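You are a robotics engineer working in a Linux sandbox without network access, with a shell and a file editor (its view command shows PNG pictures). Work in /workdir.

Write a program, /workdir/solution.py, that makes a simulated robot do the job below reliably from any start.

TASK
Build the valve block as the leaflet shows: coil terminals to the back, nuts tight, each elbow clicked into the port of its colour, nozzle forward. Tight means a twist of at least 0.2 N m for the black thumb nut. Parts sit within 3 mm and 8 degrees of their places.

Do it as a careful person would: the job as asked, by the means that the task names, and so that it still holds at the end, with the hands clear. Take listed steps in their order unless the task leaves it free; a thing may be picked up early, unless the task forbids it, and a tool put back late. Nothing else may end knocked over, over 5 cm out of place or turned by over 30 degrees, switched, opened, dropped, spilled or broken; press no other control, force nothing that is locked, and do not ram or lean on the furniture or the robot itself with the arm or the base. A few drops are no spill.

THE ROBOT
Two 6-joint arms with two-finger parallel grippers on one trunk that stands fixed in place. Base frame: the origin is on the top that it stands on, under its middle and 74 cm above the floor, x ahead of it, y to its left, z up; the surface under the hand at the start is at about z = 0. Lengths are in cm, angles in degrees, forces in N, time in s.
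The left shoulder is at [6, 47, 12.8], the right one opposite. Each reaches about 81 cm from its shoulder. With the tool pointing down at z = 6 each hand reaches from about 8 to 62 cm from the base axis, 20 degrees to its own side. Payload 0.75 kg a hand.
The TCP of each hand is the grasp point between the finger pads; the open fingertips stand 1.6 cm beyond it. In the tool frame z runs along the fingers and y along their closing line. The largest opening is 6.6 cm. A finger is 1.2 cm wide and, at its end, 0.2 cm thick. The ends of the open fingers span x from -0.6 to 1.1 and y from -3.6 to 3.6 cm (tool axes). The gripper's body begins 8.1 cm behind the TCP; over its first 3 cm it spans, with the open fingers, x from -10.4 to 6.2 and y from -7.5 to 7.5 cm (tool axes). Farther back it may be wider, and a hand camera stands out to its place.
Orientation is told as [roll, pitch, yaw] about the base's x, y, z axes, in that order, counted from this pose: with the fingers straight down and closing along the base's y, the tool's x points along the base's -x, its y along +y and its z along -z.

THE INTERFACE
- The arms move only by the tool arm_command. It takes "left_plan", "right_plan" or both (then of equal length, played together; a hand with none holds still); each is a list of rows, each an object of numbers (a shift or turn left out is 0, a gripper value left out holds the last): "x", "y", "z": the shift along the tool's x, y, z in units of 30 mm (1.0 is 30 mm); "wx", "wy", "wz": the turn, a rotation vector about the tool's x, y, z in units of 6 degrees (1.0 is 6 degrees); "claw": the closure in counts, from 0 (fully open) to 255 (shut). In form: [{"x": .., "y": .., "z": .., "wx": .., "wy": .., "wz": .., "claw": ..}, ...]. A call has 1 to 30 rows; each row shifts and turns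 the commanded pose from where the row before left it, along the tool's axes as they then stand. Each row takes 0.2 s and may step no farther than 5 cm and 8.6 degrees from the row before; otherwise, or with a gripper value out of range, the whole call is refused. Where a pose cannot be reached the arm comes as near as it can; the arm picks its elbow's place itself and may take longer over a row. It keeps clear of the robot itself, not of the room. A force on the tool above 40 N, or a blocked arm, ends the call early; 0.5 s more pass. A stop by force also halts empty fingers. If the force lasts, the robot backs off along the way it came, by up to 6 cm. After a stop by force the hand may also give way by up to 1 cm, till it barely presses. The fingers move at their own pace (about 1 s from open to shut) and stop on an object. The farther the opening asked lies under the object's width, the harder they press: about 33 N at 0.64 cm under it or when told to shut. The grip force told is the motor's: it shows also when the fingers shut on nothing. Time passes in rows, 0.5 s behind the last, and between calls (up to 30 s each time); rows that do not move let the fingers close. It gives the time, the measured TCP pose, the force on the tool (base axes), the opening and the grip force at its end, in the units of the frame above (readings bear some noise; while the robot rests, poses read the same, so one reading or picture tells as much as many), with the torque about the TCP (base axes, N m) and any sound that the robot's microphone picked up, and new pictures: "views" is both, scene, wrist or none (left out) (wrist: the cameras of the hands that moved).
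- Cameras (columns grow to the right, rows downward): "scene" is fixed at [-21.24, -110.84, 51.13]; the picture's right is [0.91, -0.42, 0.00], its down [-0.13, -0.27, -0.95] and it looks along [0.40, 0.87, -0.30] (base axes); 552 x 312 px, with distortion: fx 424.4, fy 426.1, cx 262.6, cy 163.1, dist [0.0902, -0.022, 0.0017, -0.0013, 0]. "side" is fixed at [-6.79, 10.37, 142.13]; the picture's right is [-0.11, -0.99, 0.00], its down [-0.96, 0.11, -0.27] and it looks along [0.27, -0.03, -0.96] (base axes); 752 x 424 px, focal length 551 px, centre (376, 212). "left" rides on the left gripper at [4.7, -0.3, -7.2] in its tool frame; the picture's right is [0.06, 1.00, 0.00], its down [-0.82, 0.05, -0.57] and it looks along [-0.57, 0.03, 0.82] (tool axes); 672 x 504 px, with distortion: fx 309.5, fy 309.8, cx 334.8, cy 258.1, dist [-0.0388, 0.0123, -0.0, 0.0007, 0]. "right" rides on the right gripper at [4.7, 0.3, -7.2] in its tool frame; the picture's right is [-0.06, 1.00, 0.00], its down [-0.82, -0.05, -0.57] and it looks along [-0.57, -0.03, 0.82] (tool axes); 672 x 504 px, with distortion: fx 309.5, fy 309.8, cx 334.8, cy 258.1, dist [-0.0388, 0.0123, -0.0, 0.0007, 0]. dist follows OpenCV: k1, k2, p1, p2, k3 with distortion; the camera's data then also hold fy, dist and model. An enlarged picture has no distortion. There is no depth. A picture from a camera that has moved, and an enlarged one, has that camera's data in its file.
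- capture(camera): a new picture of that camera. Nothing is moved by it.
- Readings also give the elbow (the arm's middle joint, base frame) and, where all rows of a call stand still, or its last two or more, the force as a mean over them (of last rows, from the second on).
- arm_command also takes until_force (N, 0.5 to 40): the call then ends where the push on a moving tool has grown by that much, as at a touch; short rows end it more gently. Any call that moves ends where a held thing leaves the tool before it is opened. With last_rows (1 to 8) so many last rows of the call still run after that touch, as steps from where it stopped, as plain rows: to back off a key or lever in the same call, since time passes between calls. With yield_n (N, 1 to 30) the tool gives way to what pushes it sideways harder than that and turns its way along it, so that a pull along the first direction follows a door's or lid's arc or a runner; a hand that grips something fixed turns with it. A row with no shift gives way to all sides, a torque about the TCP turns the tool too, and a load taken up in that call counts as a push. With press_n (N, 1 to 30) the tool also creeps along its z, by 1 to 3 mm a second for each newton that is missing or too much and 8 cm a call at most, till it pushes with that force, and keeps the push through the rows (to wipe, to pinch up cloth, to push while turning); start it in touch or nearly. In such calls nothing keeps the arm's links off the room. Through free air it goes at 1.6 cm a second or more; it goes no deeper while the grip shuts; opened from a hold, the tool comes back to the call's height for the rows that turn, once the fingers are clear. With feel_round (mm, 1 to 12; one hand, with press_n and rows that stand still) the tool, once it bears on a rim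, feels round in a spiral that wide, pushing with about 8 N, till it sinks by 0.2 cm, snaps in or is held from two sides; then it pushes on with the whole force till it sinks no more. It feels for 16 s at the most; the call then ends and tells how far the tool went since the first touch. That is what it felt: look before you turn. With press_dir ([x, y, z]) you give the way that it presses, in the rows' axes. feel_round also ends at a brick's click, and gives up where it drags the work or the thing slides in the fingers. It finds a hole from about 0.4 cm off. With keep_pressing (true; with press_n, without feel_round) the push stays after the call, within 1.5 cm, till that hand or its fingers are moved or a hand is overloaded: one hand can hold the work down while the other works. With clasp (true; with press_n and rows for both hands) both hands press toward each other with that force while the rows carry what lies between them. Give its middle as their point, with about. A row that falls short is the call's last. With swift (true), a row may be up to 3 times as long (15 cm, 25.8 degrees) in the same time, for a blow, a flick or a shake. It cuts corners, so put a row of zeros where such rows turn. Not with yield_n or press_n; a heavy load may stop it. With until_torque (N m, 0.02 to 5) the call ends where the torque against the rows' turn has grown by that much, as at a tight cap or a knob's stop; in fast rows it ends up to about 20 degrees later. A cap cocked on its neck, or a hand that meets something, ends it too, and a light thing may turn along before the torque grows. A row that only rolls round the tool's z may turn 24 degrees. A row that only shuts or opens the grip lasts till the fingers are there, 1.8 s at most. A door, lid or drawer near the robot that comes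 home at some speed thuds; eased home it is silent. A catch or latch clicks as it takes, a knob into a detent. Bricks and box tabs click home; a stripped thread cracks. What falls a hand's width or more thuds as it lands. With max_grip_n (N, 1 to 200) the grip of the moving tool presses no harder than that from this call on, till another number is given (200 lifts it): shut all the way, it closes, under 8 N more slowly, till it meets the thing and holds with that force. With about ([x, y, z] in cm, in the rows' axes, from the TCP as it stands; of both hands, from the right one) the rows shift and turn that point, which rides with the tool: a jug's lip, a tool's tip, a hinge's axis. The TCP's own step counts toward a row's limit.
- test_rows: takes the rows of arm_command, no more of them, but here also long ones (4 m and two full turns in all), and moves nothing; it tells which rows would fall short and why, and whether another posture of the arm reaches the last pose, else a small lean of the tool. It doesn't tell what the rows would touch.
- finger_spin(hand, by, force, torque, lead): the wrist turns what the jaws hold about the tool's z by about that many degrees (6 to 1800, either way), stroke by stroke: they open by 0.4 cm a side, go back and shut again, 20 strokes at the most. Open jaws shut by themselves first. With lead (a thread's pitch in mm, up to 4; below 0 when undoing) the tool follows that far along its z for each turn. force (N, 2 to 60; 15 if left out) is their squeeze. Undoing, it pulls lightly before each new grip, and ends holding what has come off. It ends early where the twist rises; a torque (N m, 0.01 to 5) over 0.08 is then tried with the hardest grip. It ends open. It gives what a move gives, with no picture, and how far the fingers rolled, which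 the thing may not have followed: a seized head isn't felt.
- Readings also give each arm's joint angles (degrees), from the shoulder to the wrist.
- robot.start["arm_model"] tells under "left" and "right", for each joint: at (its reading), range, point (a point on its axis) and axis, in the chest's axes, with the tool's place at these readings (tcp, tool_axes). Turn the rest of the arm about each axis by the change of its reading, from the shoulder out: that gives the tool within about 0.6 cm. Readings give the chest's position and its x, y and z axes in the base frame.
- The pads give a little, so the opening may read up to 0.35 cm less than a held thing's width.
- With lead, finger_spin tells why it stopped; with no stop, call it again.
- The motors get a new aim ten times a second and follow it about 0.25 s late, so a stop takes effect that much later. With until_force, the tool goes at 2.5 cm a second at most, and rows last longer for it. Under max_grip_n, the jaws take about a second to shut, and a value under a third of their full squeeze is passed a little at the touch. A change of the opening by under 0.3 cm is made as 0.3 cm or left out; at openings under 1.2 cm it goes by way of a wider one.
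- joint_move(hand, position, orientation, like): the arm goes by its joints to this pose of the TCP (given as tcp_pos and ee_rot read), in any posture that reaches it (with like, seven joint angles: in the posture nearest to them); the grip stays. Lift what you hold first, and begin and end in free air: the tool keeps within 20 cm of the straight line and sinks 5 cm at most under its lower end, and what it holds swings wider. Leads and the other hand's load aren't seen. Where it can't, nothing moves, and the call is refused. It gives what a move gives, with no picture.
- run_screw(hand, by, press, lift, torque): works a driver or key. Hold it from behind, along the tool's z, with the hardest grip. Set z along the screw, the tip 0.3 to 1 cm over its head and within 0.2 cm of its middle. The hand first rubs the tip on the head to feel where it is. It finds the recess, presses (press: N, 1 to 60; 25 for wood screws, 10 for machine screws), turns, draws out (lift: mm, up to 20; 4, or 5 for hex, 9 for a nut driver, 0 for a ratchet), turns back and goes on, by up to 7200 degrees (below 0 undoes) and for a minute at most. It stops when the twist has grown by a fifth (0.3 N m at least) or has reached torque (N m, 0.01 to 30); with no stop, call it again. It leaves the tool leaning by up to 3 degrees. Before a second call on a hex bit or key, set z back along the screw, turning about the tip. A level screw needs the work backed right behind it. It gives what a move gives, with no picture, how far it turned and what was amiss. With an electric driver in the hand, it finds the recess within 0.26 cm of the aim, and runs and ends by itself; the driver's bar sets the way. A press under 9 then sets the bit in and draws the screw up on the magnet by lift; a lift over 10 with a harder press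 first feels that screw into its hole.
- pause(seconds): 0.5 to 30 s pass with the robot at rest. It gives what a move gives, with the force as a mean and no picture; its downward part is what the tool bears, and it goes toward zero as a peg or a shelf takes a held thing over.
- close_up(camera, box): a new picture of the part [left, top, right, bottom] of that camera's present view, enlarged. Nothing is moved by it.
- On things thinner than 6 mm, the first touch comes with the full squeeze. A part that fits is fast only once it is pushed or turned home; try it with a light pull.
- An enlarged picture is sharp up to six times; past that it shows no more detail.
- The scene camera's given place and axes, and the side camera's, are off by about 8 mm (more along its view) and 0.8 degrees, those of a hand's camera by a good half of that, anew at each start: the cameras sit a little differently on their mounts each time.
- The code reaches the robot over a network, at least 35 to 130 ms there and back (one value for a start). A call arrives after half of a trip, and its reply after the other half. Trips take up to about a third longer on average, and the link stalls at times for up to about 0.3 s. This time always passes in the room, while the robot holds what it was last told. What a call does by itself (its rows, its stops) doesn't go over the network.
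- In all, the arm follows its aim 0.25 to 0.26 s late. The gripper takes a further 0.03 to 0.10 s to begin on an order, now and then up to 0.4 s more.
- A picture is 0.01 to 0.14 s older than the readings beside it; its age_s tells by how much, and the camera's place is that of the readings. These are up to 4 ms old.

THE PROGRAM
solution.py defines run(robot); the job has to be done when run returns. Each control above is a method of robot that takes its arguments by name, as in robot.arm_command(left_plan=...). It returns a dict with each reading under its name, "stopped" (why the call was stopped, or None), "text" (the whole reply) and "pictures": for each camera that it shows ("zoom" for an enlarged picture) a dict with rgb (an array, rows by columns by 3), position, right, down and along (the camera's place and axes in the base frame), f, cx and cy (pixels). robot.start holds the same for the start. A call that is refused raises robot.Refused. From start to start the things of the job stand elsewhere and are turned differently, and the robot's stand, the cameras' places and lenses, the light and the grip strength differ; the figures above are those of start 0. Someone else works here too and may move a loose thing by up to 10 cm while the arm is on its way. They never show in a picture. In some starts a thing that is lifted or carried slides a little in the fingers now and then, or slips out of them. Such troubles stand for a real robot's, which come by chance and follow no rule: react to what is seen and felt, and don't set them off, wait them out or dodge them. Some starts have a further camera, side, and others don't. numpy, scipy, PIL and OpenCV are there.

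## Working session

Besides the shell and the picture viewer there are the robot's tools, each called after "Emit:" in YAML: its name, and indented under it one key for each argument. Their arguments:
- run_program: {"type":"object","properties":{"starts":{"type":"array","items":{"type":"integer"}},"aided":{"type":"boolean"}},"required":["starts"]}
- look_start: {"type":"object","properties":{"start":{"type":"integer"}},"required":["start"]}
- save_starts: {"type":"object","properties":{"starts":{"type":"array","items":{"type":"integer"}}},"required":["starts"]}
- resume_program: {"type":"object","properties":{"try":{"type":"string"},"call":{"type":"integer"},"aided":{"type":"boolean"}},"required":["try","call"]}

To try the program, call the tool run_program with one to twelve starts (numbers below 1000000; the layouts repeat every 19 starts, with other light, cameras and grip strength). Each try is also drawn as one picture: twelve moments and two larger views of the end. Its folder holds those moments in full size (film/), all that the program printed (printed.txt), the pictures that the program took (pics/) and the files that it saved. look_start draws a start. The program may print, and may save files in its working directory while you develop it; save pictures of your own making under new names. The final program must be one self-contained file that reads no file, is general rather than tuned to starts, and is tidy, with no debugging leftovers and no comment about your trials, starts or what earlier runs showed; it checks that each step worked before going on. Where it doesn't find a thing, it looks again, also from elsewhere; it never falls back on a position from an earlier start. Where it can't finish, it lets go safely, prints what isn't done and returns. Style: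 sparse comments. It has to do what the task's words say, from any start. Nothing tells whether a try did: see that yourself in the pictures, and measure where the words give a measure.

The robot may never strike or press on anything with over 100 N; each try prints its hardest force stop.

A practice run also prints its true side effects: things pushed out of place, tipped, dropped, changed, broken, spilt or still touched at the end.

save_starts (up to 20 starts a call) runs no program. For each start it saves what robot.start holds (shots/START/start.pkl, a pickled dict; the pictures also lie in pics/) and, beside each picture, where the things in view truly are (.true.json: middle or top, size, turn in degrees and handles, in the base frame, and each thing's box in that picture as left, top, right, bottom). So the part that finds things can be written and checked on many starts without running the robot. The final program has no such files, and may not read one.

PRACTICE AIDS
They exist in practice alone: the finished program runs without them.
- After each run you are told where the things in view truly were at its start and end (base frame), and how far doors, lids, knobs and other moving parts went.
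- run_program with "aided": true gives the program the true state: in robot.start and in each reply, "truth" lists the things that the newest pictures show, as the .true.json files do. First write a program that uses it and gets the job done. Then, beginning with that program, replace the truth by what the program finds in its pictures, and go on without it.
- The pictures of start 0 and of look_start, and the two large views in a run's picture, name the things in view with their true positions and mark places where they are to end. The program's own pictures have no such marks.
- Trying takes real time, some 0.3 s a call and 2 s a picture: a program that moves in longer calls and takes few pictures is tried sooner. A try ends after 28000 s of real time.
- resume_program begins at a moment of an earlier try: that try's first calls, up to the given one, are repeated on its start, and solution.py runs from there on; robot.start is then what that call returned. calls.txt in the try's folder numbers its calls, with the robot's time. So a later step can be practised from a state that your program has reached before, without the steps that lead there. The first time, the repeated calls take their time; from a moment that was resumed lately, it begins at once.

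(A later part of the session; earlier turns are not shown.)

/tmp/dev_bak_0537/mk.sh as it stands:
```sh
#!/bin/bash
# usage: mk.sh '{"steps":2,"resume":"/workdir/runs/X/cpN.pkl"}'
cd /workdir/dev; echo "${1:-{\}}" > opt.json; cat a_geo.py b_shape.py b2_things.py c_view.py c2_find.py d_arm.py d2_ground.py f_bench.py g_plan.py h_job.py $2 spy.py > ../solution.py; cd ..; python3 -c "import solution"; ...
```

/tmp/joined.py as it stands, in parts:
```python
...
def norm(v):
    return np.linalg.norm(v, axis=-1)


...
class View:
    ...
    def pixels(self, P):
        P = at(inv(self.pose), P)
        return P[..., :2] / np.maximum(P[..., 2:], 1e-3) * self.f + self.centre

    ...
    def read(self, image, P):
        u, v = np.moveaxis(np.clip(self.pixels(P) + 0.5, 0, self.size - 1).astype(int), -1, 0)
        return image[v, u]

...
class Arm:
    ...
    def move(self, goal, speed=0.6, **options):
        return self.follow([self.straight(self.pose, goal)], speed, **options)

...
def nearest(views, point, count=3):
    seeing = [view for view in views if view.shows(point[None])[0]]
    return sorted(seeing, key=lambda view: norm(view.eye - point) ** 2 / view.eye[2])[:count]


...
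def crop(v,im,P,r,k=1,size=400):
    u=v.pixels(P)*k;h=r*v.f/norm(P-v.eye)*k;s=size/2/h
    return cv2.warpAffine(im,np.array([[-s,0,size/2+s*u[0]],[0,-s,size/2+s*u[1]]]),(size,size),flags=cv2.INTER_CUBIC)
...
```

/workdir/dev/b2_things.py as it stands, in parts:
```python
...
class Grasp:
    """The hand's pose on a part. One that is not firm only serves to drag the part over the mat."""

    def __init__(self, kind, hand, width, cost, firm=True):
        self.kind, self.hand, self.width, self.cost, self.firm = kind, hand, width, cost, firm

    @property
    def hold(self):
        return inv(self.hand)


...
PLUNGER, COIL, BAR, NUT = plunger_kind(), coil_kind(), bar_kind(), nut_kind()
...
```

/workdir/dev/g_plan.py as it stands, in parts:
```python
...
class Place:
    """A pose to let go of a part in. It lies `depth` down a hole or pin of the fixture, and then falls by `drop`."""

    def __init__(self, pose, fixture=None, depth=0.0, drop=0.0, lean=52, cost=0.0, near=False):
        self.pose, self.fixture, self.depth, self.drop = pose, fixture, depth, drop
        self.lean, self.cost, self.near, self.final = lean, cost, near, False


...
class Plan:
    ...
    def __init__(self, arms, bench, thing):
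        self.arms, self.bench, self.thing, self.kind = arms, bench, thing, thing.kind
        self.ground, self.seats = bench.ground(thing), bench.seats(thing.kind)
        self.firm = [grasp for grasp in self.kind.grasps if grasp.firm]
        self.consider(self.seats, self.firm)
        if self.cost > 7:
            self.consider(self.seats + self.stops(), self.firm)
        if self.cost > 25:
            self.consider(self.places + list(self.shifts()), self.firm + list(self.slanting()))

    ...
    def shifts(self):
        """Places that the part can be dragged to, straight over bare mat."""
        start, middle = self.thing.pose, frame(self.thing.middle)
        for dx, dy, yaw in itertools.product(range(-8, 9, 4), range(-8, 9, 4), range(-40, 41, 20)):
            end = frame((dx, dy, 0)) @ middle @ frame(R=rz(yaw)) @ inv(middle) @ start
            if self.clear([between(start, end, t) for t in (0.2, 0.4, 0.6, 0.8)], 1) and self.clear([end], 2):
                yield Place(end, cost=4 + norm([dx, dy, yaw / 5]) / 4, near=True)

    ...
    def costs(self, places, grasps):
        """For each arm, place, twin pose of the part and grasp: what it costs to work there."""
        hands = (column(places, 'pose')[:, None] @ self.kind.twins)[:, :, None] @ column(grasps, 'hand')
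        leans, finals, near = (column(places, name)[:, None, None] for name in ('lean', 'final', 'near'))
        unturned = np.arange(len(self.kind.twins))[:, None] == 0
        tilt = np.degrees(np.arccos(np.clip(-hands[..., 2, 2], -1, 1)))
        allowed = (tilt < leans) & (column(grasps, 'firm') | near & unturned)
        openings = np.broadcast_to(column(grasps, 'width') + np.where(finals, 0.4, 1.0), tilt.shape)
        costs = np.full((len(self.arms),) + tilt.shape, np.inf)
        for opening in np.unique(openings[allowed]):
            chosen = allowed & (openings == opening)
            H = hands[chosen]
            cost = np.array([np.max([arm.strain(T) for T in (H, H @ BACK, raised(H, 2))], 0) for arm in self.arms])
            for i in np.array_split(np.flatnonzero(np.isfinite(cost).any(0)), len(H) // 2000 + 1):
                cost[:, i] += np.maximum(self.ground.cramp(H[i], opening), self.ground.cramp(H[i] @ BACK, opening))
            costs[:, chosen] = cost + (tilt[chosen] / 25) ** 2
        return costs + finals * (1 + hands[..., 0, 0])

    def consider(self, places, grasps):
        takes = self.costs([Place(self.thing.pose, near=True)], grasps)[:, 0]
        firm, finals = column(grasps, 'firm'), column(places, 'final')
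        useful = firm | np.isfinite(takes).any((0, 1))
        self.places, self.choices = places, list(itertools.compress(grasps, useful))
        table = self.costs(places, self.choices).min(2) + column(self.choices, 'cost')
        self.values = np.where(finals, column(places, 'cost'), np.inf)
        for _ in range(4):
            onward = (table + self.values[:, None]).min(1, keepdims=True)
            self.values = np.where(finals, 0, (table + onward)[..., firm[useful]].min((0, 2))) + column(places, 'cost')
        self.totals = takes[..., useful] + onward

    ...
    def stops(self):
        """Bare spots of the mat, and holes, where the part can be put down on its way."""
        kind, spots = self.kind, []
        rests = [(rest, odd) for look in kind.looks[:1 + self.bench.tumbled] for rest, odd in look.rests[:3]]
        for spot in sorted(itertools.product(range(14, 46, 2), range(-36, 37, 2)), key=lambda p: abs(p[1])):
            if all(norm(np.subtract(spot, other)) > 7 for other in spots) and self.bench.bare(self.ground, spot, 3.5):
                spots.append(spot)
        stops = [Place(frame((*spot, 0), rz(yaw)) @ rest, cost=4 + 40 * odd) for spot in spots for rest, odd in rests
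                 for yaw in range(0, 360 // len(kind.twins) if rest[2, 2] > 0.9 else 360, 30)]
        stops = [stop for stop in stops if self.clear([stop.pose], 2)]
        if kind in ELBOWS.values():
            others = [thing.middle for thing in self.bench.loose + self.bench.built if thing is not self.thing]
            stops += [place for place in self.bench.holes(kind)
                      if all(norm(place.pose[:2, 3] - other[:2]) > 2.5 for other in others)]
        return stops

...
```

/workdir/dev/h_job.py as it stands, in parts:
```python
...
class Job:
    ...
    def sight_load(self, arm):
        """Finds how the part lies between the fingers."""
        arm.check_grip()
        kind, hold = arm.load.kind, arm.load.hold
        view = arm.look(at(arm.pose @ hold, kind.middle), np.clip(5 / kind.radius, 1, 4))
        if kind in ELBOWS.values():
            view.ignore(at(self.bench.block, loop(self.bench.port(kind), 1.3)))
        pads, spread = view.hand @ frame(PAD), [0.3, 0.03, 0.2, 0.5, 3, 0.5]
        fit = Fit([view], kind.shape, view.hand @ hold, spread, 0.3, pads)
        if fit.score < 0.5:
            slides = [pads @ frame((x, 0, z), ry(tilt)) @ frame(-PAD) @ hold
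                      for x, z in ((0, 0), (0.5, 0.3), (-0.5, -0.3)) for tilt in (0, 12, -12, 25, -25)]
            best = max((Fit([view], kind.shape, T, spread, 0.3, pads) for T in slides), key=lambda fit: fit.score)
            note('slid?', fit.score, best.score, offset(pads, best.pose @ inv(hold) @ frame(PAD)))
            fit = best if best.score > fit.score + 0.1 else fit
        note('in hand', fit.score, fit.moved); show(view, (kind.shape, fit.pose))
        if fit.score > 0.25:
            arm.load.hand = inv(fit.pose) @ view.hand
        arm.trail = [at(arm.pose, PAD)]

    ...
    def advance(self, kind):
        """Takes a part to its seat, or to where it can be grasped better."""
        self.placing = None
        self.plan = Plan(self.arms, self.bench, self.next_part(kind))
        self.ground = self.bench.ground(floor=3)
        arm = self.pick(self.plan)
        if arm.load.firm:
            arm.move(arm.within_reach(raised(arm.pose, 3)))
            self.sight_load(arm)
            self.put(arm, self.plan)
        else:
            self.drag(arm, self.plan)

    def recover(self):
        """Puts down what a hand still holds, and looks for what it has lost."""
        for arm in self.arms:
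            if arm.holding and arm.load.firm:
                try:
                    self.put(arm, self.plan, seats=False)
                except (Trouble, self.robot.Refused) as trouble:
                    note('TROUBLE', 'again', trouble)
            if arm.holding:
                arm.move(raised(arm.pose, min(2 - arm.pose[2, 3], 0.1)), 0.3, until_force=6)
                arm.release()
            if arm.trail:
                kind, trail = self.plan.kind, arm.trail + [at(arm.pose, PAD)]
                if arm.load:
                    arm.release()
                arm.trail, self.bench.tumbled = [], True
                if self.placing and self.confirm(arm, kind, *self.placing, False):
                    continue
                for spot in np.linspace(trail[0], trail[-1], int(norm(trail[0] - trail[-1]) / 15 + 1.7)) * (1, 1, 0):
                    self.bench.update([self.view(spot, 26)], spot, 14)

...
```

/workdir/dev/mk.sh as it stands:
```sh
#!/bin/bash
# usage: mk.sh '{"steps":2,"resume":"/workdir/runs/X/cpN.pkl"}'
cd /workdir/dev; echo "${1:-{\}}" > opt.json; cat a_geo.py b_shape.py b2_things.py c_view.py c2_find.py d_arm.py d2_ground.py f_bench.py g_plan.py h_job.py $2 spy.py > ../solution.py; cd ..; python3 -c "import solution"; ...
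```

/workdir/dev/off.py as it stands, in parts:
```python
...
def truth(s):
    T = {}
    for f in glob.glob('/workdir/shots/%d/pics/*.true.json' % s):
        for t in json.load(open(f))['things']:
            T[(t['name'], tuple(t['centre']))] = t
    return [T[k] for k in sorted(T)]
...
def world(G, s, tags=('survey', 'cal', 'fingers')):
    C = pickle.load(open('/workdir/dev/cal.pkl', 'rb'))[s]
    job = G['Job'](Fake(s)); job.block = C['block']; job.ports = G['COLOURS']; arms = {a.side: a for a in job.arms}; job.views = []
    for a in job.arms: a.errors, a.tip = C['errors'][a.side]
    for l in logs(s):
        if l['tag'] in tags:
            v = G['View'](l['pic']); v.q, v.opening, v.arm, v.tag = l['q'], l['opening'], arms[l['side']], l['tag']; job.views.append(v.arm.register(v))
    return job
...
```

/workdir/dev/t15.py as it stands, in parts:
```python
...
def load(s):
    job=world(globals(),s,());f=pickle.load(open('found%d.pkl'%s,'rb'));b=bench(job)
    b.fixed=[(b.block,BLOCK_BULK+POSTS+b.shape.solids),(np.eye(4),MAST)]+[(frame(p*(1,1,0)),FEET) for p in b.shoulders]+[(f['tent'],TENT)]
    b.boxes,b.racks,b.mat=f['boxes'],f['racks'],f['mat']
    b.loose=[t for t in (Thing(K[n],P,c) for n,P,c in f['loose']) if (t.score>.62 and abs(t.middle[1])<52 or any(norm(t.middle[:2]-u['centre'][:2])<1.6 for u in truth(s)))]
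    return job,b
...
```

```bash
cd /workdir/dev; cat > t30.py <<'E'
from t15 import *
from PIL import Image
print([ (t['name'],t['centre'],t.get('turn'),t.get('size')) for t in truth(14) if 'elbow' in t['name'] or 'rack' in t['name']])
job=world(globals(),14,('survey','cal'))
p=np.array([37,-18,1.]);ims=[]
for v in nearest(job.views,p,3):
    u=v.pixels(p);w=v.f/norm(p-v.eye)*6
    ims.append(Image.fromarray(v.raw).crop((u[0]-w,u[1]-w,u[0]+w,u[1]+w)).resize((400,400),Image.LANCZOS))
o=Image.new('RGB',(1200,400))
for i,im in enumerate(ims):o.paste(im,(i*400,0))
o.save('/tmp/a.png')
E
python3 t30.py
```

```text
[('blue hose elbow', [50.2, -39.0, 0.8], None, [1.6, 3.2, 3.3]), ('green hose elbow', [37.2, -41.8, 0.8], None, [1.6, 3.2, 3.3]), ('red hose elbow', [36.5, -17.9, 1.3], None, [1.6, 3.2, 3.3]), ('yellow hose elbow', [43.7, -26.9, 0.8], None, [1.6, 3.2, 3.3])]
```

View /tmp/a.png

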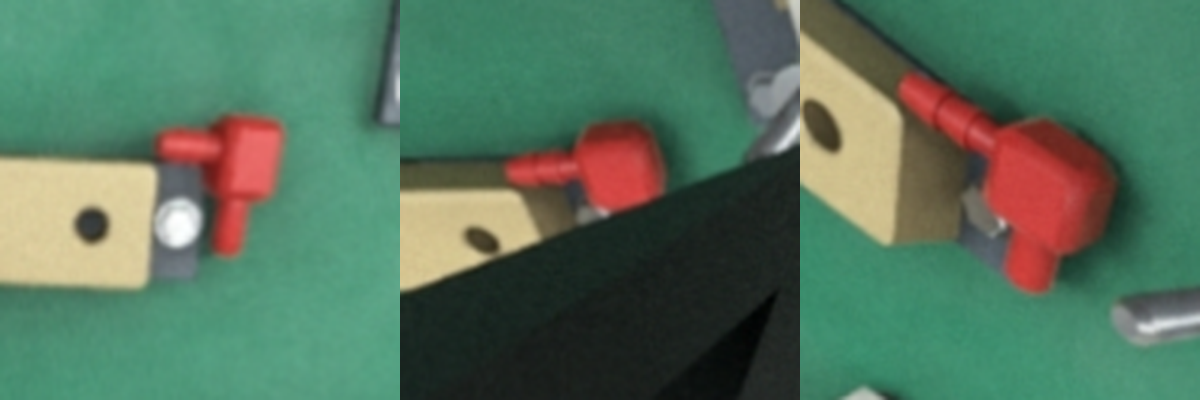

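```bash
cd /workdir/dev; cat > ed.py <<'E'
def sub(f, *pairs):
    s = open('/workdir/dev/' + f).read()
    for a, b in pairs:
        assert s.count(a) == 1, (f, a, s.count(a))
        s = s.replace(a, b)
    open('/workdir/dev/' + f, 'w').write(s)
E
python3 - <<'E'
from ed import sub
sub('b2_things.py',
 ("One that is not firm only serves to drag the part over the mat.", "One that is not firm only serves to shift the part; the long bar is then dragged."),
 ("        self.kind, self.hand, self.width, self.cost, self.firm = kind, hand, width, cost, firm\n", "        self.kind, self.hand, self.width, self.cost, self.firm = kind, hand, width, cost, firm\n        self.lifts = firm or kind.name != 'bar'\n"))
sub('g_plan.py',
 ("cost=0.0, near=False)", "cost=0.0, rough=False)"),
 ("self.lean, self.cost, self.near, self.final = lean, cost, near, False", "self.lean, self.cost, self.rough, self.final = lean, cost, rough, False"),
 ("self.places + list(self.shifts()), self", "self.places + list(self.shifts() if self.kind is BAR else ()), self"),
 ("/ 4, near=True)", "/ 4, rough=True)"),
 ("leans, finals, near = ", "leans, finals, rough = "), ("'final', 'near'))", "'final', 'rough'))"),
 ("| near & unturned)", "| rough & unturned)"),
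 ("Place(self.thing.pose, near=True)", "Place(self.thing.pose, rough=True)"),
 ('''cost=4 + 40 * odd) for spot in spots for rest, odd in rests
                 for yaw''', '''cost=4 + 40 * odd, rough=kind is not BAR)
                 for spot in spots for rest, odd in rests for yaw'''))
sub('h_job.py',
 ("        if arm.load.firm:\n            arm.move(arm.within", "        if arm.load.lifts:\n            arm.move(arm.within"),
 ("arm.holding and arm.load.firm", "arm.holding and arm.load.lifts"),
 ("[0.3, 0.03, 0.2, 0.5, 3, 0.5]", "[0.3, 0.03, 0.2, 0.5 if arm.load.firm else 4, 3, 0.5]"))
E
python3 t15.py 14 2; ./mk.sh '{}'
```

```text
14 p0 p0 p0 p1 c10 c5 c1 c3 b3 n1 n6* e26*/ e18* e12R e17* 14s
2 p0 p1 p3 p6 c3 c4 c2 c8* b2 n1 n15* e12R e22* e13R e12R 10s
```

Emit:
run_program:
  starts: [2,3,4,8,9,12,14,18]

```text
start 2: the program ran to its end; ended at 1358 s after 889 calls; force stops 0; side effects: none; picture: runs/037_start2/film.png
truly, at the start (base frame, cm): valve plunger middle [24.6, 10.4, 1.4], turned 168.0 degrees; valve coil middle [34.9, -11.0, 1.4], turned -54.0 degrees; valve plunger middle [20.2, 16.3, 1.4], turned 32.0 degrees; valve coil middle [9.2, 16.4, 1.4], turned -28.0 degrees; valve plunger middle [49.2, 13.3, 1.4], turned 25.0 degrees; valve coil middle [21.9, 5.6, 1.4], turned -63.0 degrees; valve plunger middle [13.7, 12.9, 1.4], turned -172.0 degrees; valve coil middle [18.2, 32.0, 1.4], turned -63.0 degrees; clamp bar middle [15.5, -14.6, 0.5], turned -103.0 degrees; red hose elbow middle [29.2, -55.3, 0.8], turned -174.0 degrees; yellow hose elbow middle [34.5, -20.7, 0.8], turned 69.0 degrees; green hose elbow middle [20.4, -52.2, 0.8], turned 118.0 degrees; blue hose elbow middle [41.4, -37.6, 0.8], turned 42.0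 degrees; black thumb nut middle [2.1, -11.4, 0.8], turned 26.0 degrees; black thumb nut middle [21.8, -32.4, 0.8], turned 87.0 degrees; air fitting middle [43.2, 42.2, 1.2], turned -94.0 degrees
truly, at the end (base frame, cm): valve coil middle [27.1, -12.0, 4.4], turned -89.0 degrees; valve coil middle [27.1, -4.0, 4.4], turned -90.0 degrees; valve coil middle [27.2, -16.0, 4.4], turned -90.0 degrees; valve coil middle [27.2, -8.0, 4.4], turned -90.0 degrees; clamp bar middle [27.0, -10.0, 6.2], turned -90.0 degrees; red hose elbow middle [22.8, -4.0, 3.3], turned -90.0 degrees; yellow hose elbow middle [22.8, -8.0, 3.3], turned -90.0 degrees; green hose elbow middle [22.8, -12.0, 3.3], turned -90.0 degrees; blue hose elbow middle [22.8, -16.0, 3.3], turned -89.0 degrees; black thumb nut middle [26.9, -0.4, 7.5], turned 97.0 degrees; black thumb nut middle [26.9, -19.6, 7.4], turned -76.0 degrees; parts bin middle [50.0, 45.0, 4.3], turned -92.0 degrees; air manifold middle [26.4, -10.0, 4.6], turned -90.0 degrees; air fitting middle [49.2, 48.2, 1.2], turned -95.0 degrees; air fitting middle [54.9, 41.7, 1.2], turned -91.0 degrees; leaflet middle [49.3, -10.2, 13.3], turned -91.0 degrees
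889 calls; 1 events: 475 no view of point [ 59. -62.   1.]

start 3: the program ran to its end; ended at 2469 s after 1683 calls; force stops 0; side effects: none; picture: runs/037_start3/film.png
truly, at the start (base frame, cm): valve plunger middle [42.4, 28.8, 1.4], turned -81.0 degrees; valve coil middle [49.4, 19.6, 1.4], turned -127.0 degrees; valve plunger middle [53.3, 41.0, 1.4], turned -23.0 degrees; valve coil middle [38.6, 34.8, 1.4], turned -4.0 degrees; valve plunger middle [31.3, 29.0, 1.4], turned 172.0 degrees; valve coil middle [38.1, 27.2, 1.4], turned 130.0 degrees; valve plunger middle [17.5, 18.5, 1.4], turned -102.0 degrees; valve coil middle [27.9, 36.9, 1.4], turned -19.0 degrees; clamp bar middle [27.4, 13.6, 0.5], turned -108.0 degrees; red hose elbow middle [43.6, -34.1, 0.8], turned 86.0 degrees; yellow hose elbow middle [30.8, -19.8, 0.8], turned 28.0 degrees; green hose elbow middle [53.1, -20.9, 0.8], turned -142.0 degrees; blue hose elbow middle [39.2, -11.6, 0.8], turned -59.0 degrees; black thumb nut middle [23.6, -2.1, 0.8], turned -142.0 degrees; black thumb nut middle [38.6, -19.1, 0.8], turned -71.0 degrees; air manifold middle [41.4, 10.0, 4.6], turned -90.0 degrees
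truly, at the end (base frame, cm): valve plunger middle [41.4, 15.8, 4.9], turned -113.0 degrees; valve coil middle [39.5, 8.0, 4.6], turned -106.0 degrees; valve plunger middle [39.3, 8.1, 4.6], turned -61.0 degrees; valve coil middle [41.6, 15.7, 5.0], turned -106.0 degrees; valve plunger middle [42.5, 19.6, 5.1], turned 176.0 degrees; valve coil middle [40.6, 11.9, 4.8], turned -106.0 degrees; valve plunger middle [40.3, 12.0, 4.7], turned -72.0 degrees; valve coil middle [42.7, 19.6, 5.1], turned -105.0 degrees; clamp bar middle [40.8, 13.8, 6.8], turned -106.0 degrees; red hose elbow middle [43.6, -34.1, 0.8], turned 86.0 degrees; yellow hose elbow middle [30.8, -19.8, 0.8], turned 28.0 degrees; green hose elbow middle [53.1, -20.9, 0.8], turned -142.0 degrees; blue hose elbow middle [39.2, -11.6, 0.8], turned -59.0 degrees; black thumb nut middle [43.3, 23.0, 8.3], turned 93.0 degrees; black thumb nut middle [38.2, 4.5, 8.0], turned 28.0 degrees; hex bolt middle [61.5, -41.7, 0.9], turned -89.0 degrees
1683 calls; 28 events: 171 left arm did not get to its pose: None; 174 gone; 486 nut is not where it was; 489 gone; 676 nut does not get tight; 1683 NOT DONE gave up on nut

start 4: the program ran to its end; ended at 1387 s after 930 calls; force stops 0; side effects: none; picture: runs/037_start4/film.png
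truly, at the start (base frame, cm): valve plunger middle [34.8, 9.8, 1.4], turned 83.0 degrees; valve coil middle [26.6, 23.6, 1.4], turned 97.0 degrees; valve plunger middle [11.6, 32.5, 1.4], turned -173.0 degrees; valve coil middle [19.6, 34.2, 1.4], turned -79.0 degrees; valve plunger middle [27.2, 31.8, 1.4], turned 16.0 degrees; valve coil middle [7.9, 22.6, 1.4], turned -115.0 degrees; valve plunger middle [17.7, 17.5, 1.4], turned -168.0 degrees; valve coil middle [24.6, 41.2, 1.4], turned 16.0 degrees; clamp bar middle [10.3, 4.2, 0.5], turned -99.0 degrees; red hose elbow middle [25.0, -18.5, 0.8], turned -144.0 degrees; yellow hose elbow middle [38.8, -18.5, 0.8], turned 179.0 degrees; green hose elbow middle [44.4, -33.2, 0.8], turned -85.0 degrees; blue hose elbow middle [12.0, -21.6, 0.8], turned -47.0 degrees; black thumb nut middle [4.9, -15.0, 0.8], turned -147.0 degrees; black thumb nut middle [20.5, -12.3, 0.8], turned -59.0 degrees; air manifold middle [26.4, 5.0, 4.6], turned -90.0 degrees
truly, at the end (base frame, cm): valve plunger middle [26.9, 3.0, 4.4], turned 113.0 degrees; valve coil middle [27.1, 11.0, 4.4], turned -90.0 degrees; valve plunger middle [26.9, 11.0, 4.4], turned -118.0 degrees; valve coil middle [27.2, 3.0, 4.4], turned -89.0 degrees; valve plunger middle [26.9, -1.0, 4.4], turned 43.0 degrees; valve coil middle [27.2, -1.0, 4.4], turned -90.0 degrees; valve plunger middle [26.9, 7.0, 4.4], turned -131.0 degrees; valve coil middle [27.1, 7.0, 4.4], turned -90.0 degrees; clamp bar middle [26.9, 4.9, 6.2], turned -90.0 degrees; red hose elbow middle [22.8, 11.0, 3.3], turned -89.0 degrees; yellow hose elbow middle [22.8, 7.0, 3.3], turned -90.0 degrees; green hose elbow middle [22.8, 3.0, 3.3], turned -90.0 degrees; blue hose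 elbow middle [22.8, -1.0, 3.3], turned -90.0 degrees; black thumb nut middle [26.9, -4.6, 7.4], turned -21.0 degrees; black thumb nut middle [26.9, 14.6, 7.5], turned -26.0 degrees; hex bolt middle [46.5, -46.7, 0.9], turned -89.0 degrees
930 calls; 1 events: 276 gone

start 8: the program ran to its end; ended at 1417 s after 894 calls; force stops 0; side effects: none; picture: runs/037_start8/film.png
truly, at the start (base frame, cm): valve plunger middle [12.4, 23.7, 1.4], turned -88.0 degrees; valve coil middle [27.0, 12.6, 1.4], turned 178.0 degrees; valve plunger middle [14.6, 13.4, 1.4], turned 50.0 degrees; valve coil middle [24.0, 20.6, 1.4], turned -109.0 degrees; valve plunger middle [17.9, 24.8, 1.4], turned 51.0 degrees; valve coil middle [8.3, 15.5, 1.4], turned 151.0 degrees; valve plunger middle [35.9, 0.4, 1.4], turned 41.0 degrees; valve coil middle [19.8, 30.2, 1.4], turned 6.0 degrees; clamp bar middle [11.9, -0.7, 0.5], turned -102.0 degrees; red hose elbow middle [28.3, -23.6, 0.8], turned 141.0 degrees; yellow hose elbow middle [39.7, -34.5, 0.8], turned -81.0 degrees; green hose elbow middle [19.0, -4.9, 0.8], turned -54.0 degrees; blue hose elbow middle [34.1, -18.0, 0.8], turned -160.0 degrees; black thumb nut middle [23.4, -36.3, 0.8], turned -58.0 degrees; black thumb nut middle [-2.0, -28.5, 0.8], turned -147.0 degrees; leaflet middle [50.5, -6.8, 13.3], turned -87.0 degrees
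truly, at the end (base frame, cm): valve plunger middle [26.9, -7.0, 4.4], turned -13.0 degrees; valve coil middle [27.1, 1.0, 4.4], turned -90.0 degrees; valve plunger middle [26.9, -11.1, 4.4], turned 102.0 degrees; valve coil middle [27.1, -3.0, 4.4], turned -90.0 degrees; valve plunger middle [26.9, -3.1, 4.4], turned 101.0 degrees; valve coil middle [27.2, -11.0, 4.4], turned -90.0 degrees; valve plunger middle [26.9, 0.9, 4.4], turned 179.0 degrees; valve coil middle [27.1, -7.0, 4.4], turned -91.0 degrees; clamp bar middle [26.9, -5.1, 6.2], turned -90.0 degrees; red hose elbow middle [22.8, 1.0, 3.3], turned -90.0 degrees; yellow hose elbow middle [22.8, -3.0, 3.3], turned -90.0 degrees; green hose elbow middle [22.8, -7.0, 3.3], turned -90.0 degrees; blue hose elbow middle [22.8, -11.0, 3.3], turned -90.0 degrees; black thumb nut middle [26.9, -14.6, 7.4], turned 144.0 degrees; black thumb nut middle [26.9, 4.6, 7.5], turned 146.0 degrees; air fitting middle [43.2, 47.2, 1.2], turned -94.0 degrees
894 calls; 3 events: 360 gone; 583 red elbow is not where it was; 586 gone

start 9: the program ran to its end; ended at 1781 s after 1253 calls; force stops 0; side effects: none; picture: runs/037_start9/film.png
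truly, at the start (base frame, cm): valve plunger middle [2.3, 20.7, 1.4], turned 7.0 degrees; valve coil middle [26.8, 11.0, 1.4], turned -29.0 degrees; valve plunger middle [9.1, 16.0, 1.4], turned 90.0 degrees; valve coil middle [36.4, 25.6, 1.4], turned 123.0 degrees; valve plunger middle [17.0, -7.6, 1.4], turned 126.0 degrees; valve coil middle [14.6, 17.4, 1.4], turned 71.0 degrees; valve plunger middle [6.1, -4.8, 1.4], turned 133.0 degrees; valve coil middle [23.4, 20.0, 1.4], turned 61.0 degrees; clamp bar middle [12.8, 0.6, 0.5], turned -88.0 degrees; red hose elbow middle [22.2, -47.1, 0.8], turned -86.0 degrees; yellow hose elbow middle [36.6, -16.0, 0.8], turned -39.0 degrees; green hose elbow middle [21.3, -22.1, 0.8], turned -21.0 degrees; blue hose elbow middle [48.5, -38.3, 0.8], turned 162.0 degrees; black thumb nut middle [20.8, -39.5, 0.8], turned 97.0 degrees; black thumb nut middle [6.5, -11.5, 0.8], turned -88.0 degrees; air manifold middle [26.4, -5.0, 4.6], turned -90.0 degrees
truly, at the end (base frame, cm): valve coil middle [27.1, -3.1, 4.4], turned -90.0 degrees; valve coil middle [27.1, -11.0, 4.4], turned -90.0 degrees; valve coil middle [27.1, -7.1, 4.4], turned -90.0 degrees; valve coil middle [27.1, 1.0, 4.4], turned -90.0 degrees; clamp bar middle [26.9, -5.0, 6.2], turned -90.0 degrees; red hose elbow middle [22.8, 1.0, 3.3], turned -90.0 degrees; yellow hose elbow middle [22.8, -3.0, 3.3], turned -89.0 degrees; green hose elbow middle [22.8, -7.0, 3.3], turned -90.0 degrees; blue hose elbow middle [31.8, -30.7, 2.2], turned -63.0 degrees; black thumb nut middle [26.9, -14.6, 7.4], turned -101.0 degrees; black thumb nut middle [26.9, 4.6, 7.5], turned -34.0 degrees; air fitting middle [54.9, 46.7, 1.2], turned -91.0 degrees; parts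 bin middle [50.0, 50.0, 4.3], turned -92.0 degrees; air fitting middle [43.2, 47.2, 1.2], turned -94.0 degrees; air fitting middle [55.1, 52.8, 1.2], turned -90.0 degrees; air fitting middle [49.2, 53.2, 1.2], turned -95.0 degrees
1253 calls; 12 events: 245 coil is not where it was; 939 no view of point [59. 48.  1.]; 983 no view of point [59. 48.  1.]; 1027 no view of point [59. 48.  1.]; 1071 no view of point [59. 48.  1.]; 1253 NOT DONE gave up on blue elbow

start 12: the program ran to its end; ended at 1427 s after 1007 calls; force stops 0; side effects: none; picture: runs/037_start12/film.png
truly, at the start (base frame, cm): valve plunger middle [29.1, 14.9, 1.4], turned -174.0 degrees; valve coil middle [35.5, 22.7, 1.4], turned -91.0 degrees; valve plunger middle [42.1, 38.4, 1.4], turned -35.0 degrees; valve coil middle [36.4, 28.0, 1.4], turned -83.0 degrees; valve plunger middle [26.1, -1.2, 1.4], turned -63.0 degrees; valve coil middle [19.9, 18.1, 1.4], turned -13.0 degrees; valve coil middle [29.4, 31.1, 1.4], turned -64.0 degrees; clamp bar middle [49.7, 5.1, 0.5], turned 88.0 degrees; red hose elbow middle [60.9, -20.1, 0.8], turned 148.0 degrees; yellow hose elbow middle [53.2, -18.0, 0.8], turned -28.0 degrees; green hose elbow middle [54.7, -31.6, 0.8], turned -46.0 degrees; blue hose elbow middle [60.9, -30.6, 0.8], turned 100.0 degrees; black thumb nut middle [28.6, -15.9, 0.8], turned 71.0 degrees; black thumb nut middle [35.1, -20.3, 0.8], turned -163.0 degrees; air manifold middle [41.4, 0.0, 4.6], turned -90.0 degrees; leaflet middle [64.1, 10.7, 13.3], turned -91.0 degrees
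truly, at the end (base frame, cm): valve plunger middle [41.9, -2.0, 4.4], turned -123.0 degrees; valve coil middle [42.1, -2.0, 4.4], turned -91.0 degrees; valve plunger middle [41.9, 1.9, 4.4], turned -36.0 degrees; valve coil middle [42.2, 5.9, 4.4], turned -91.0 degrees; valve plunger middle [41.9, -6.1, 4.4], turned -105.0 degrees; valve coil middle [42.1, 2.0, 4.4], turned -90.0 degrees; valve plunger middle [41.9, 6.0, 4.4], turned 12.0 degrees; valve coil middle [42.1, -6.0, 4.4], turned -90.0 degrees; clamp bar middle [49.7, 5.1, 0.5], turned 88.0 degrees; red hose elbow middle [60.9, -20.1, 0.8], turned 148.0 degrees; yellow hose elbow middle [53.2, -18.0, 0.8], turned -28.0 degrees; green hose elbow middle [54.7, -31.6, 0.8], turned -46.0 degrees; blue hose elbow middle [60.9, -30.6, 0.8], turned 100.0 degrees; black thumb nut middle [28.6, -15.9, 0.8], turned 71.0 degrees; black thumb nut middle [35.1, -20.3, 0.8], turned -163.0 degrees; air manifold middle [41.3, 0.0, 4.6], turned -90.0 degrees
1007 calls; 13 events: 174 gone; 393 no grasp brings bar to its seat; 397 no grasp brings bar to its seat; 401 no grasp brings bar to its seat; 445 no grasp brings bar to its seat; 1007 NOT DONE gave up on bar

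start 14: the program ran to its end; ended at 1328 s after 883 calls; force stops 0; side effects: none; picture: runs/037_start14/film.png
truly, at the start (base frame, cm): valve plunger middle [26.2, 22.5, 1.4], turned -178.0 degrees; valve coil middle [10.0, 11.8, 1.4], turned -68.0 degrees; valve plunger middle [30.3, 22.4, 1.4], turned 43.0 degrees; valve coil middle [42.7, 31.9, 1.4], turned -177.0 degrees; valve plunger middle [27.6, 17.0, 1.4], turned 37.0 degrees; valve coil middle [23.2, 13.3, 1.4], turned -11.0 degrees; valve plunger middle [31.7, 18.9, 1.4], turned 16.0 degrees; valve coil middle [4.6, 18.2, 1.4], turned -130.0 degrees; clamp bar middle [17.6, -2.0, 0.5], turned -112.0 degrees; red hose elbow middle [36.5, -17.9, 1.3], turned 86.0 degrees; yellow hose elbow middle [43.7, -26.9, 0.8], turned -167.0 degrees; green hose elbow middle [37.2, -41.8, 0.8], turned 21.0 degrees; blue hose elbow middle [50.2, -39.0, 0.8], turned -165.0 degrees; black thumb nut middle [25.0, -23.4, 0.8], turned 137.0 degrees; black thumb nut middle [19.6, -33.9, 0.8], turned -146.0 degrees; air manifold middle [31.4, 0.0, 4.6], turned -90.0 degrees
truly, at the end (base frame, cm): valve plunger middle [31.9, 2.0, 4.4], turned -166.0 degrees; valve coil middle [32.1, -2.0, 4.4], turned -88.0 degrees; valve plunger middle [31.9, -6.0, 4.4], turned 56.0 degrees; valve coil middle [32.1, 6.0, 4.4], turned -90.0 degrees; valve plunger middle [31.9, -2.0, 4.4], turned 93.0 degrees; valve coil middle [32.1, 2.0, 4.4], turned -90.0 degrees; valve plunger middle [31.8, 6.0, 4.4], turned 58.0 degrees; valve coil middle [32.1, -6.0, 4.4], turned -88.0 degrees; clamp bar middle [32.0, -0.1, 6.2], turned -90.0 degrees; red hose elbow middle [27.8, 6.0, 3.3], turned -90.0 degrees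; yellow hose elbow middle [27.8, 2.0, 3.3], turned -89.0 degrees; green hose elbow middle [27.8, -2.0, 3.3], turned -90.0 degrees; blue hose elbow middle [27.8, -6.0, 3.3], turned -90.0 degrees; black thumb nut middle [31.9, -9.6, 7.4], turned -81.0 degrees; black thumb nut middle [31.9, 9.6, 7.5], turned -142.0 degrees; hex bolt middle [51.5, -51.7, 0.9], turned -89.0 degrees
883 calls; 5 events: 197 gone; 553 there is nowhere to put red elbow; 553 again there is nowhere to put red elbow; 572 there is nowhere to put red elbow; 572 again there is nowhere to put red elbow

start 18: the program ran to its end; ended at 4325 s after 2708 calls; force stops 0; side effects: none; picture: runs/037_start18/film.png
truly, at the start (base frame, cm): valve plunger middle [10.5, 20.3, 1.4], turned -61.0 degrees; valve coil middle [19.5, 21.9, 1.4], turned 44.0 degrees; valve plunger middle [28.7, 11.3, 1.4], turned 133.0 degrees; valve coil middle [39.7, 27.6, 1.4], turned -136.0 degrees; valve plunger middle [23.5, 35.2, 1.4], turned 153.0 degrees; valve coil middle [4.5, 12.2, 1.4], turned -140.0 degrees; valve plunger middle [29.5, -6.3, 1.4], turned -28.0 degrees; valve coil middle [12.2, 31.6, 1.4], turned -138.0 degrees; clamp bar middle [8.0, -5.1, 0.5], turned -87.0 degrees; red hose elbow middle [26.2, -17.4, 1.3], turned 163.0 degrees; yellow hose elbow middle [29.4, -11.8, 0.8], turned 5.0 degrees; green hose elbow middle [35.8, -26.0, 0.8], turned 5.0 degrees; blue hose elbow middle [20.9, -24.2, 0.8], turned -69.0 degrees; black thumb nut middle [13.7, -0.8, 0.8], turned 53.0 degrees; black thumb nut middle [12.2, -28.9, 0.8], turned 102.0 degrees; leaflet middle [44.5, 1.2, 13.3], turned -89.0 degrees
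truly, at the end (base frame, cm): valve plunger middle [21.9, -2.0, 4.4], turned -56.0 degrees; valve coil middle [22.2, 2.0, 4.4], turned -90.0 degrees; valve plunger middle [21.9, 5.9, 4.4], turned 168.0 degrees; valve coil middle [22.2, 6.0, 4.4], turned -90.0 degrees; valve plunger middle [21.9, 2.0, 4.4], turned 169.0 degrees; valve coil middle [22.2, -6.0, 4.4], turned -90.0 degrees; valve plunger middle [21.9, -6.0, 4.4], turned -146.0 degrees; valve coil middle [22.2, -2.0, 4.4], turned -89.0 degrees; clamp bar middle [21.9, 0.0, 6.2], turned -90.0 degrees; red hose elbow middle [17.8, 6.0, 3.3], turned -89.0 degrees; yellow hose elbow middle [17.8, 2.0, 3.3], turned -90.0 degrees; green hose elbow middle [17.8, -2.3, 3.4], turned -74.0 degrees; blue hose elbow middle [17.8, -6.0, 3.3], turned -90.0 degrees; black thumb nut middle [21.9, -9.6, 7.4], turned -74.0 degrees; black thumb nut middle [21.9, 9.6, 7.5], turned -47.0 degrees; air manifold middle [21.3, 0.0, 4.6], turned -90.0 degrees
2708 calls; 55 events: 485 gone; 491 gone; 716 STUCK; 735 STUCK; 756 STUCK; 2708 NOT DONE gave up on green elbow
```

```bash
cd /workdir; awk '{n=($1=="#")?$2:$1; if (n>=478 && n<=700) print}' runs/037_start3/spy.txt | grep "#" | cut -c1-260; awk '{n=($1=="#")?$2:$1; if (n>=168 && n<=172) print}' runs/037_start3/spy.txt | cut -c1-400
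```

```text
   # 483 inspect nut [ 38.71 -19.11   0.75] 0.87/0.67/0.0 [ 0.07  0.06 -0.01 -0.05  0.15 -5.51  0.  ]
   # 485 pick right cost 5.28 tilt 4.87 width 2.6 4.4 True
   # 486 hover 0.0 [ 0.01  0.08  0.   -0.   -0.    0.05 -0.  ]
   # 486 TROUBLE the nut is not where it was
   # 486 === checkpoint nut
   # 489 gone nut [ 38.78 -19.05   0.74]
   # 496 inspect nut [ 33.2  -15.49   0.75] 0.88/0.71/0.0 [ -0.04   0.06  -0.01  -0.13   0.29 -10.37   0.  ]
   # 498 pick right cost 5.29 tilt 4.76 width 2.6 4.4 True
   # 499 hover 0.67 [ 0.02 -0.03  0.01 -0.48  0.33 -0.11 -0.  ]
   # 504 gripped [-0.04  0.05 -0.1  -0.29  0.46 -0.04] 2.64 2.6 [-0.3 -2.3 -0.3]
   # 506 slid? 0.5 0.5 [ 0.16  0.    0.07 -0.39  0.53 -0.14]
   # 506 in hand 0.5 [ 0.18  0.01 -0.   -0.39  0.55 -0.15 -0.  ]
   # 508 put final [41.99  0.4   7.4 ] 1 3
   # 509 slid? 0.49 0.49 [ 0.01  0.   -0.02 -0.26  0.01 -0.06]
   # 509 in hand 0.49 [ 0.01  0.   -0.02 -0.26  0.01 -0.06 -0.  ]
   # 510 target 0.96 214 [ 0.    0.03  0.02  0.07  0.04 -0.07 -0.  ]
   # 514 INSERTED 0: 1.0 0.5 -0.27 -0.9 F2; 0: 0.9 0.1 -0.21 -9.8 F1; 0.02
   # 515 stroke 138.62 0.01 2.64 [-0.22 -0.25  1.07] 
   # 528 stroke 338.79 0.09 2.61 [-0.04 -0.03  0.2 ] 
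   # 538 stroke 213.23 -0.04 0.0 [ 1.65 -3.05 -1.86] : the torque grew by the amount asked; t
   # 545 stroke 114.85 0.02 0.0 [ 1.49 -2.73 -0.36] 
   # 557 stroke 336.39 0.04 0.0 [0.18 0.22 0.78] 
   # 562 stroke 338.69 0.05 0.0 [0.16 0.23 0.57] 
   # 575 stroke 339.16 0.04 0.0 [-0.04 -0.05 -0.63] 
   # 586 stroke 339.68 0.06 0.0 [-0.12 -0.08 -0.55] 
   # 595 stroke 339.63 0.04 0.0 [-0.06  0.03  0.24] 
   # 606 stroke 339.4 0.05 0.0 [-0.01 -0.2  -0.09] 
   # 615 stroke 338.98 0.03 0.0 [ 0.1   0.04 -0.06] 
   # 623 stroke 338.76 0.04 0.0 [0.19 0.17 1.31] 
   # 636 stroke 339.73 0.04 0.0 [ 0.03  0.06 -0.77] 
   # 647 stroke 338.76 0.07 0.0 [0.07 0.1  0.58] 
   # 657 stroke 339.03 0.03 0.0 [0.13 0.2  0.03] 
   # 670 stroke 338.53 0.04 0.0 [-0.    0.04  0.19] 
   # 676 TROUBLE the nut does not get tight
   # 679 target 0.11 98 [ 0.12 -0.   -0.05 -0.12 -0.05 -0.1   0.  ]
   # 679 left 0.1 1.44 [-0.19  0.03  0.34  0.08 -0.25  8.96  0.  ] [np.float64(0.06), np.float64(0.1)]
   # 682 target 0.11 97 [-0.09 -0.12 -0.01 -0.05  0.01  0.19 -0.  ]
   # 682 left 0.12 0.95 [-0.03 -0.07 -0.15  0.29 -0.09  2.89  0.01] [np.float64(0.09), np.float64(0.12)]
   # 685 === checkpoint nut
   # 689 inspect nut [ 56.89 -40.46   0.75] 0.57/0.11/0.0 [  0.14  -0.05   0.06   0.05  -0.11 -10.06  -0.04]
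168 225.9 advance>put>release>move>follow>follow>play>play arm_command {'left_plan': 5} [42.71, 7.91, 9.99] [1.6, 1.0, -18.2] [-2.2, 2.5, -2.6] 1.36 
169 None advance>put>confirm>look>look close_up {'camera': 'left'} 
   # 169 target 0.83 395 [ 0.04 -0.03 -0.01  0.    0.24  0.06  0.  ]
   # 169 plugged True
   # 169 === checkpoint plunger
170 None advance>next_part>inspect>view>travel>route test_rows {'left_plan': 9} every row is in reach
171 230.9 advance>next_part>inspect>view>travel>follow>follow>play>play arm_command {'left_plan': 28} [53.82, 38.19, 20.91] [-0.6, 14.4, -4.5] [8.2, -1.2, 3.2] 6.61 left hand out of reach, approached as far as the arm can: row 19 (row 19: joint 5 at its end (1 is at the shoulder); short by 0.9 cm and 1.0 degrees)
   # 171 TROUBLE the left arm did not get to its pose: None
   # 171 === checkpoint plunger
172 None advance>next_part>inspect>view>travel>route test_rows {'left_plan': 9} every row is in reach
```

```bash
cd /workdir; awk '{n=($1=="#")?$2:$1; if (n>=511 && n<=541) print}' runs/037_start3/spy.txt | sed -E 's/advance>put>//; s/arm_command //; s/>play>play//; s/follow>follow//' | cut -c1-330; sed -n '/^170 /,/^172 /p' runs/037_start3/spy.txt | head -3 >/dev/null; grep -c . runs/037_start3/moves.txt
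```

```text
511 730.1 thread>insert>move> {'right_plan': 4} [41.83, 0.84, 9.92] [0.2, -8.2, 23.9] [6.7, 10.2, 0.3] 2.64 
512 731.3 thread>insert>nudge {'right_plan': 3} [41.78, 0.75, 11.97] [0.7, -8.8, 23.6] [-5.5, -7.2, -2.8] 2.64 
513 732.5 thread>insert>nudge {'right_plan': 3} [41.89, 0.88, 10.52] [0.5, -8.6, 23.8] [6.6, 9.1, 1.9] 2.64 
514 733.7 thread>insert>nudge {'right_plan': 3} [41.88, 0.85, 9.63] [0.3, -8.3, 23.9] [7.1, 10.9, 1.1] 2.64 
   # 514 INSERTED 0: 1.0 0.5 -0.27 -0.9 F2; 0: 0.9 0.1 -0.21 -9.8 F1; 0.02
515 736.7 tighten>roll {'right_plan': 12, 'until_torque': 0.26} [41.5, 0.5, 9.9] [4.8, 5.4, -114.5] [2.7, 5.2, 1.8] 2.64 
   # 515 stroke 138.62 0.01 2.64 [-0.22 -0.25  1.07] 
516 737.9 tighten>push {'right_plan': 3} [41.66, 0.63, 9.98] [4.8, 6.1, -115.0] [3.0, 5.0, 2.6] 2.64 
517 738.9 tighten>grip {'right_plan': 1} [41.89, 1.01, 10.58] [5.0, 7.5, -115.0] [0.8, 0.7, -0.9] 4.03 
518 739.9 tighten>centre>settle {'right_plan': 2} [42.02, 0.92, 10.19] [4.5, 7.1, -115.0] [-7.0, -9.4, -1.3] 4.03 
519 740.9 tighten>centre>settle {'right_plan': 2} [41.93, 0.9, 9.99] [3.9, 6.6, -115.0] [-7.6, -7.8, -1.0] 4.03 
520 741.9 tighten>centre>settle {'right_plan': 2} [41.97, 0.87, 9.79] [3.4, 6.3, -115.0] [-3.7, -5.1, -1.6] 4.03 
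521 742.9 tighten>centre>settle {'right_plan': 2} [41.93, 0.78, 9.49] [2.9, 5.2, -115.1] [-6.2, -8.6, -1.0] 4.03 
522 746.5 tighten>roll {'right_plan': 15} [42.16, 0.82, 8.71] [0.6, 5.8, -137.0] [4.1, 5.6, 0.4] 4.03 
523 747.5 tighten>centre>settle {'right_plan': 2} [41.65, 0.59, 8.55] [0.1, 4.3, -136.5] [2.8, 2.9, -0.9] 4.03 
524 748.5 tighten>centre>settle {'right_plan': 2} [41.81, 0.96, 9.62] [-0.5, 5.9, -136.9] [-4.5, -6.5, -1.9] 4.03 
525 749.5 tighten>centre>settle {'right_plan': 2} [41.81, 0.85, 8.58] [-0.2, 5.1, -136.9] [4.6, 6.6, 0.3] 4.03 
526 750.6 tighten>centre>settle {'right_plan': 2} [41.75, 0.74, 8.46] [-0.1, 4.8, -137.3] [5.3, 5.7, -0.3] 4.03 
527 751.6 tighten>grip {'right_plan': 1} [41.65, 0.75, 9.08] [-0.1, 4.9, -137.2] [-4.3, -6.5, 0.0] 2.64 
528 758.0 tighten>roll {'right_plan': 29, 'until_torque': 0.26} [41.7, 0.75, 9.02] [1.9, 4.5, -115.9] [4.3, 6.9, 3.0] 2.61 
   # 528 stroke 338.79 0.09 2.61 [-0.04 -0.03  0.2 ] 
529 759.2 tighten>push {'right_plan': 3} [41.71, 0.77, 9.03] [1.8, 4.4, -116.2] [-3.8, -5.2, -2.8] 2.61 
530 760.2 tighten>grip {'right_plan': 1} [41.97, 1.1, 9.44] [2.0, 5.7, -116.2] [-1.6, -2.1, -1.5] 4.0 
531 761.2 tighten>centre>settle {'right_plan': 2} [41.42, 0.47, 8.1] [1.4, 2.9, -116.2] [6.6, 9.8, 0.2] 4.0 
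532 762.2 tighten>centre>settle {'right_plan': 2} [41.7, 0.85, 10.12] [1.8, 5.3, -116.2] [-6.7, -7.8, -0.4] 4.0 
533 763.2 tighten>centre>settle {'right_plan': 2} [41.72, 0.85, 8.6] [1.7, 4.5, -116.2] [1.2, 0.1, 0.9] 4.0 
534 767.0 tighten>roll {'right_plan': 15} [42.77, 0.63, 9.32] [-0.2, 6.2, -138.6] [1.0, -1.9, 0.0] 4.03 
535 768.0 tighten>centre>settle {'right_plan': 2} [42.19, 0.39, 9.49] [0.0, 5.2, -139.2] [3.1, -2.7, 5.6] 4.0 
536 769.0 tighten>centre>settle {'right_plan': 2} [42.16, 0.41, 9.48] [0.0, 5.5, -138.7] [8.4, 3.8, 13.0] 3.97 
537 770.4 tighten>grip {'right_plan': 1} [40.98, 1.45, 9.45] [-1.0, 5.8, -137.1] [5.1, 4.0, 10.9] 0.0 
538 777.1 tighten>roll {'right_plan': 29, 'until_torque': 0.26} [43.41, -2.2, 6.85] [-1.2, -1.7, 6.2] [-5.6, -7.2, -0.9] 0.0 stopped in row 19 (right hand): the torque grew by the amount asked; the commanded pose is now the measured one
   # 538 stroke 213.23 -0.04 0.0 [ 1.65 -3.05 -1.86] : the torque grew by the amount asked; t
539 778.3 tighten>push {'right_plan': 3} [43.17, -2.52, 6.56] [-2.0, -0.8, 6.2] [-0.7, -1.1, 0.7] 0.0 
540 779.7 tighten>grip {'right_plan': 1} [44.53, -4.0, 6.51] [-2.8, -0.8, 4.6] [-4.7, -11.3, -0.4] 3.94 
541 780.6 tighten>roll {'right_plan': 2} [44.65, -3.56, 6.77] [-2.8, 0.1, 48.1] [8.2, 3.2, 2.6] 3.94 
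477
```

```bash
cd /workdir; python3 - <<'E'
import json,re
L=[l for l in open('runs/037_start3/spy.txt') if 'play>play' in l and not l.startswith('   #') and 'stopped' not in l]
F=[json.loads(l) for l in open('runs/037_start3/forces.txt')]
print(len(L),len(F))
C=open('runs/037_start3/calls.txt').read().split('\n')
for f in F:
    if f[0]=='right' and f[3] in ([6.7,10.2,0.3],[-5.5,-7.2,-2.8],[6.6,9.1,1.9],[7.1,10.9,1.1],[3.0,5.0,2.6],[-7.0,-9.4,-1.3],[-7.6,-7.8,-1.0],[-3.7,-5.1,-1.6],[-6.2,-8.6,-1.0],[2.8,2.9,-0.9],[-4.5,-6.5,-1.9],[4.6,6.6,0.3],[6.6,9.8,0.2],[-6.7,-7.8,-0.4],[1.2,0.1,0.9]): print(f[1:4])
print([c[:600] for c in C[529:533]])
E
```

```text
702 687
[[54.509, 52.637, 30.816, -3.992, 89.377, 30.388], [-0.294, -1.996, 0.578, -0.128, -0.078, 0.135], [6.7, 10.2, 0.3]]
[[54.467, 52.235, 27.693, -3.902, 92.141, 30.397], [-0.25, 0.684, 0.016, -0.166, -0.149, -0.478], [-5.5, -7.2, -2.8]]
[[54.469, 52.463, 30.036, -3.943, 89.836, 30.378], [-0.252, -0.37, 0.976, -0.043, -0.427, -0.59], [6.6, 9.1, 1.9]]
[[54.462, 52.409, 31.821, -3.952, 88.462, 30.394], [-0.247, -0.611, 0.589, 0.067, 0.024, -0.729], [7.1, 10.9, 1.1]]
[[54.393, 51.794, 32.276, -3.599, 89.056, 169.492], [-0.11, -0.705, 0.142, 0.05, 0.069, -0.124], [3.0, 5.0, 2.6]]
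[[54.103, 52.579, 30.426, -3.081, 89.177, 169.216], [-0.172, 0.745, -0.959, 0.262, 0.836, -0.219], [-7.0, -9.4, -1.3]]
[[53.992, 53.261, 29.43, -2.572, 90.089, 169.05], [-0.323, 0.755, -0.677, 0.174, 0.402, -0.342], [-7.6, -7.8, -1.0]]
[[53.791, 53.933, 28.474, -2.114, 90.755, 168.824], [-0.229, 0.789, -0.768, 0.183, 0.645, -0.258], [-3.7, -5.1, -1.6]]
[[53.678, 55.821, 25.293, -1.837, 93.22, 168.716], [-0.285, -0.405, 1.398, 0.314, -1.108, -0.329], [-6.2, -8.6, -1.0]]
[[53.453, 56.23, 26.211, -0.842, 93.34, -170.123], [-0.165, -0.053, -1.261, 0.288, 0.35, 0.255], [2.8, 2.9, -0.9]]
[[53.449, 55.939, 24.81, -0.567, 93.357, -169.739], [-0.095, 0.259, 0.52, 0.03, -0.419, 0.482], [-4.5, -6.5, -1.9]]
[[53.437, 56.338, 25.987, -0.718, 92.621, -169.736], [-0.045, -0.244, 0.716, -0.209, -0.044, 0.477], [4.6, 6.6, 0.3]]
[[53.57, 56.95, 25.624, -0.865, 94.323, 169.717], [-0.023, -0.221, -1.479, -0.116, 0.454, 0.044], [6.6, 9.8, 0.2]]
[[53.56, 56.451, 22.817, -0.834, 95.197, 169.727], [-0.003, 0.367, 1.085, -0.101, -1.26, 0.016], [-6.7, -7.8, -0.4]]
[[53.559, 56.807, 25.016, -0.875, 93.447, 169.737], [-0.001, 1.443, -1.959, -0.019, 1.6, 0.0], [1.2, 0.1, 0.9]]
['530 760.2 s arm_command', '531 761.2 s arm_command', '532 762.2 s arm_command', '533 763.2 s arm_command']
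```

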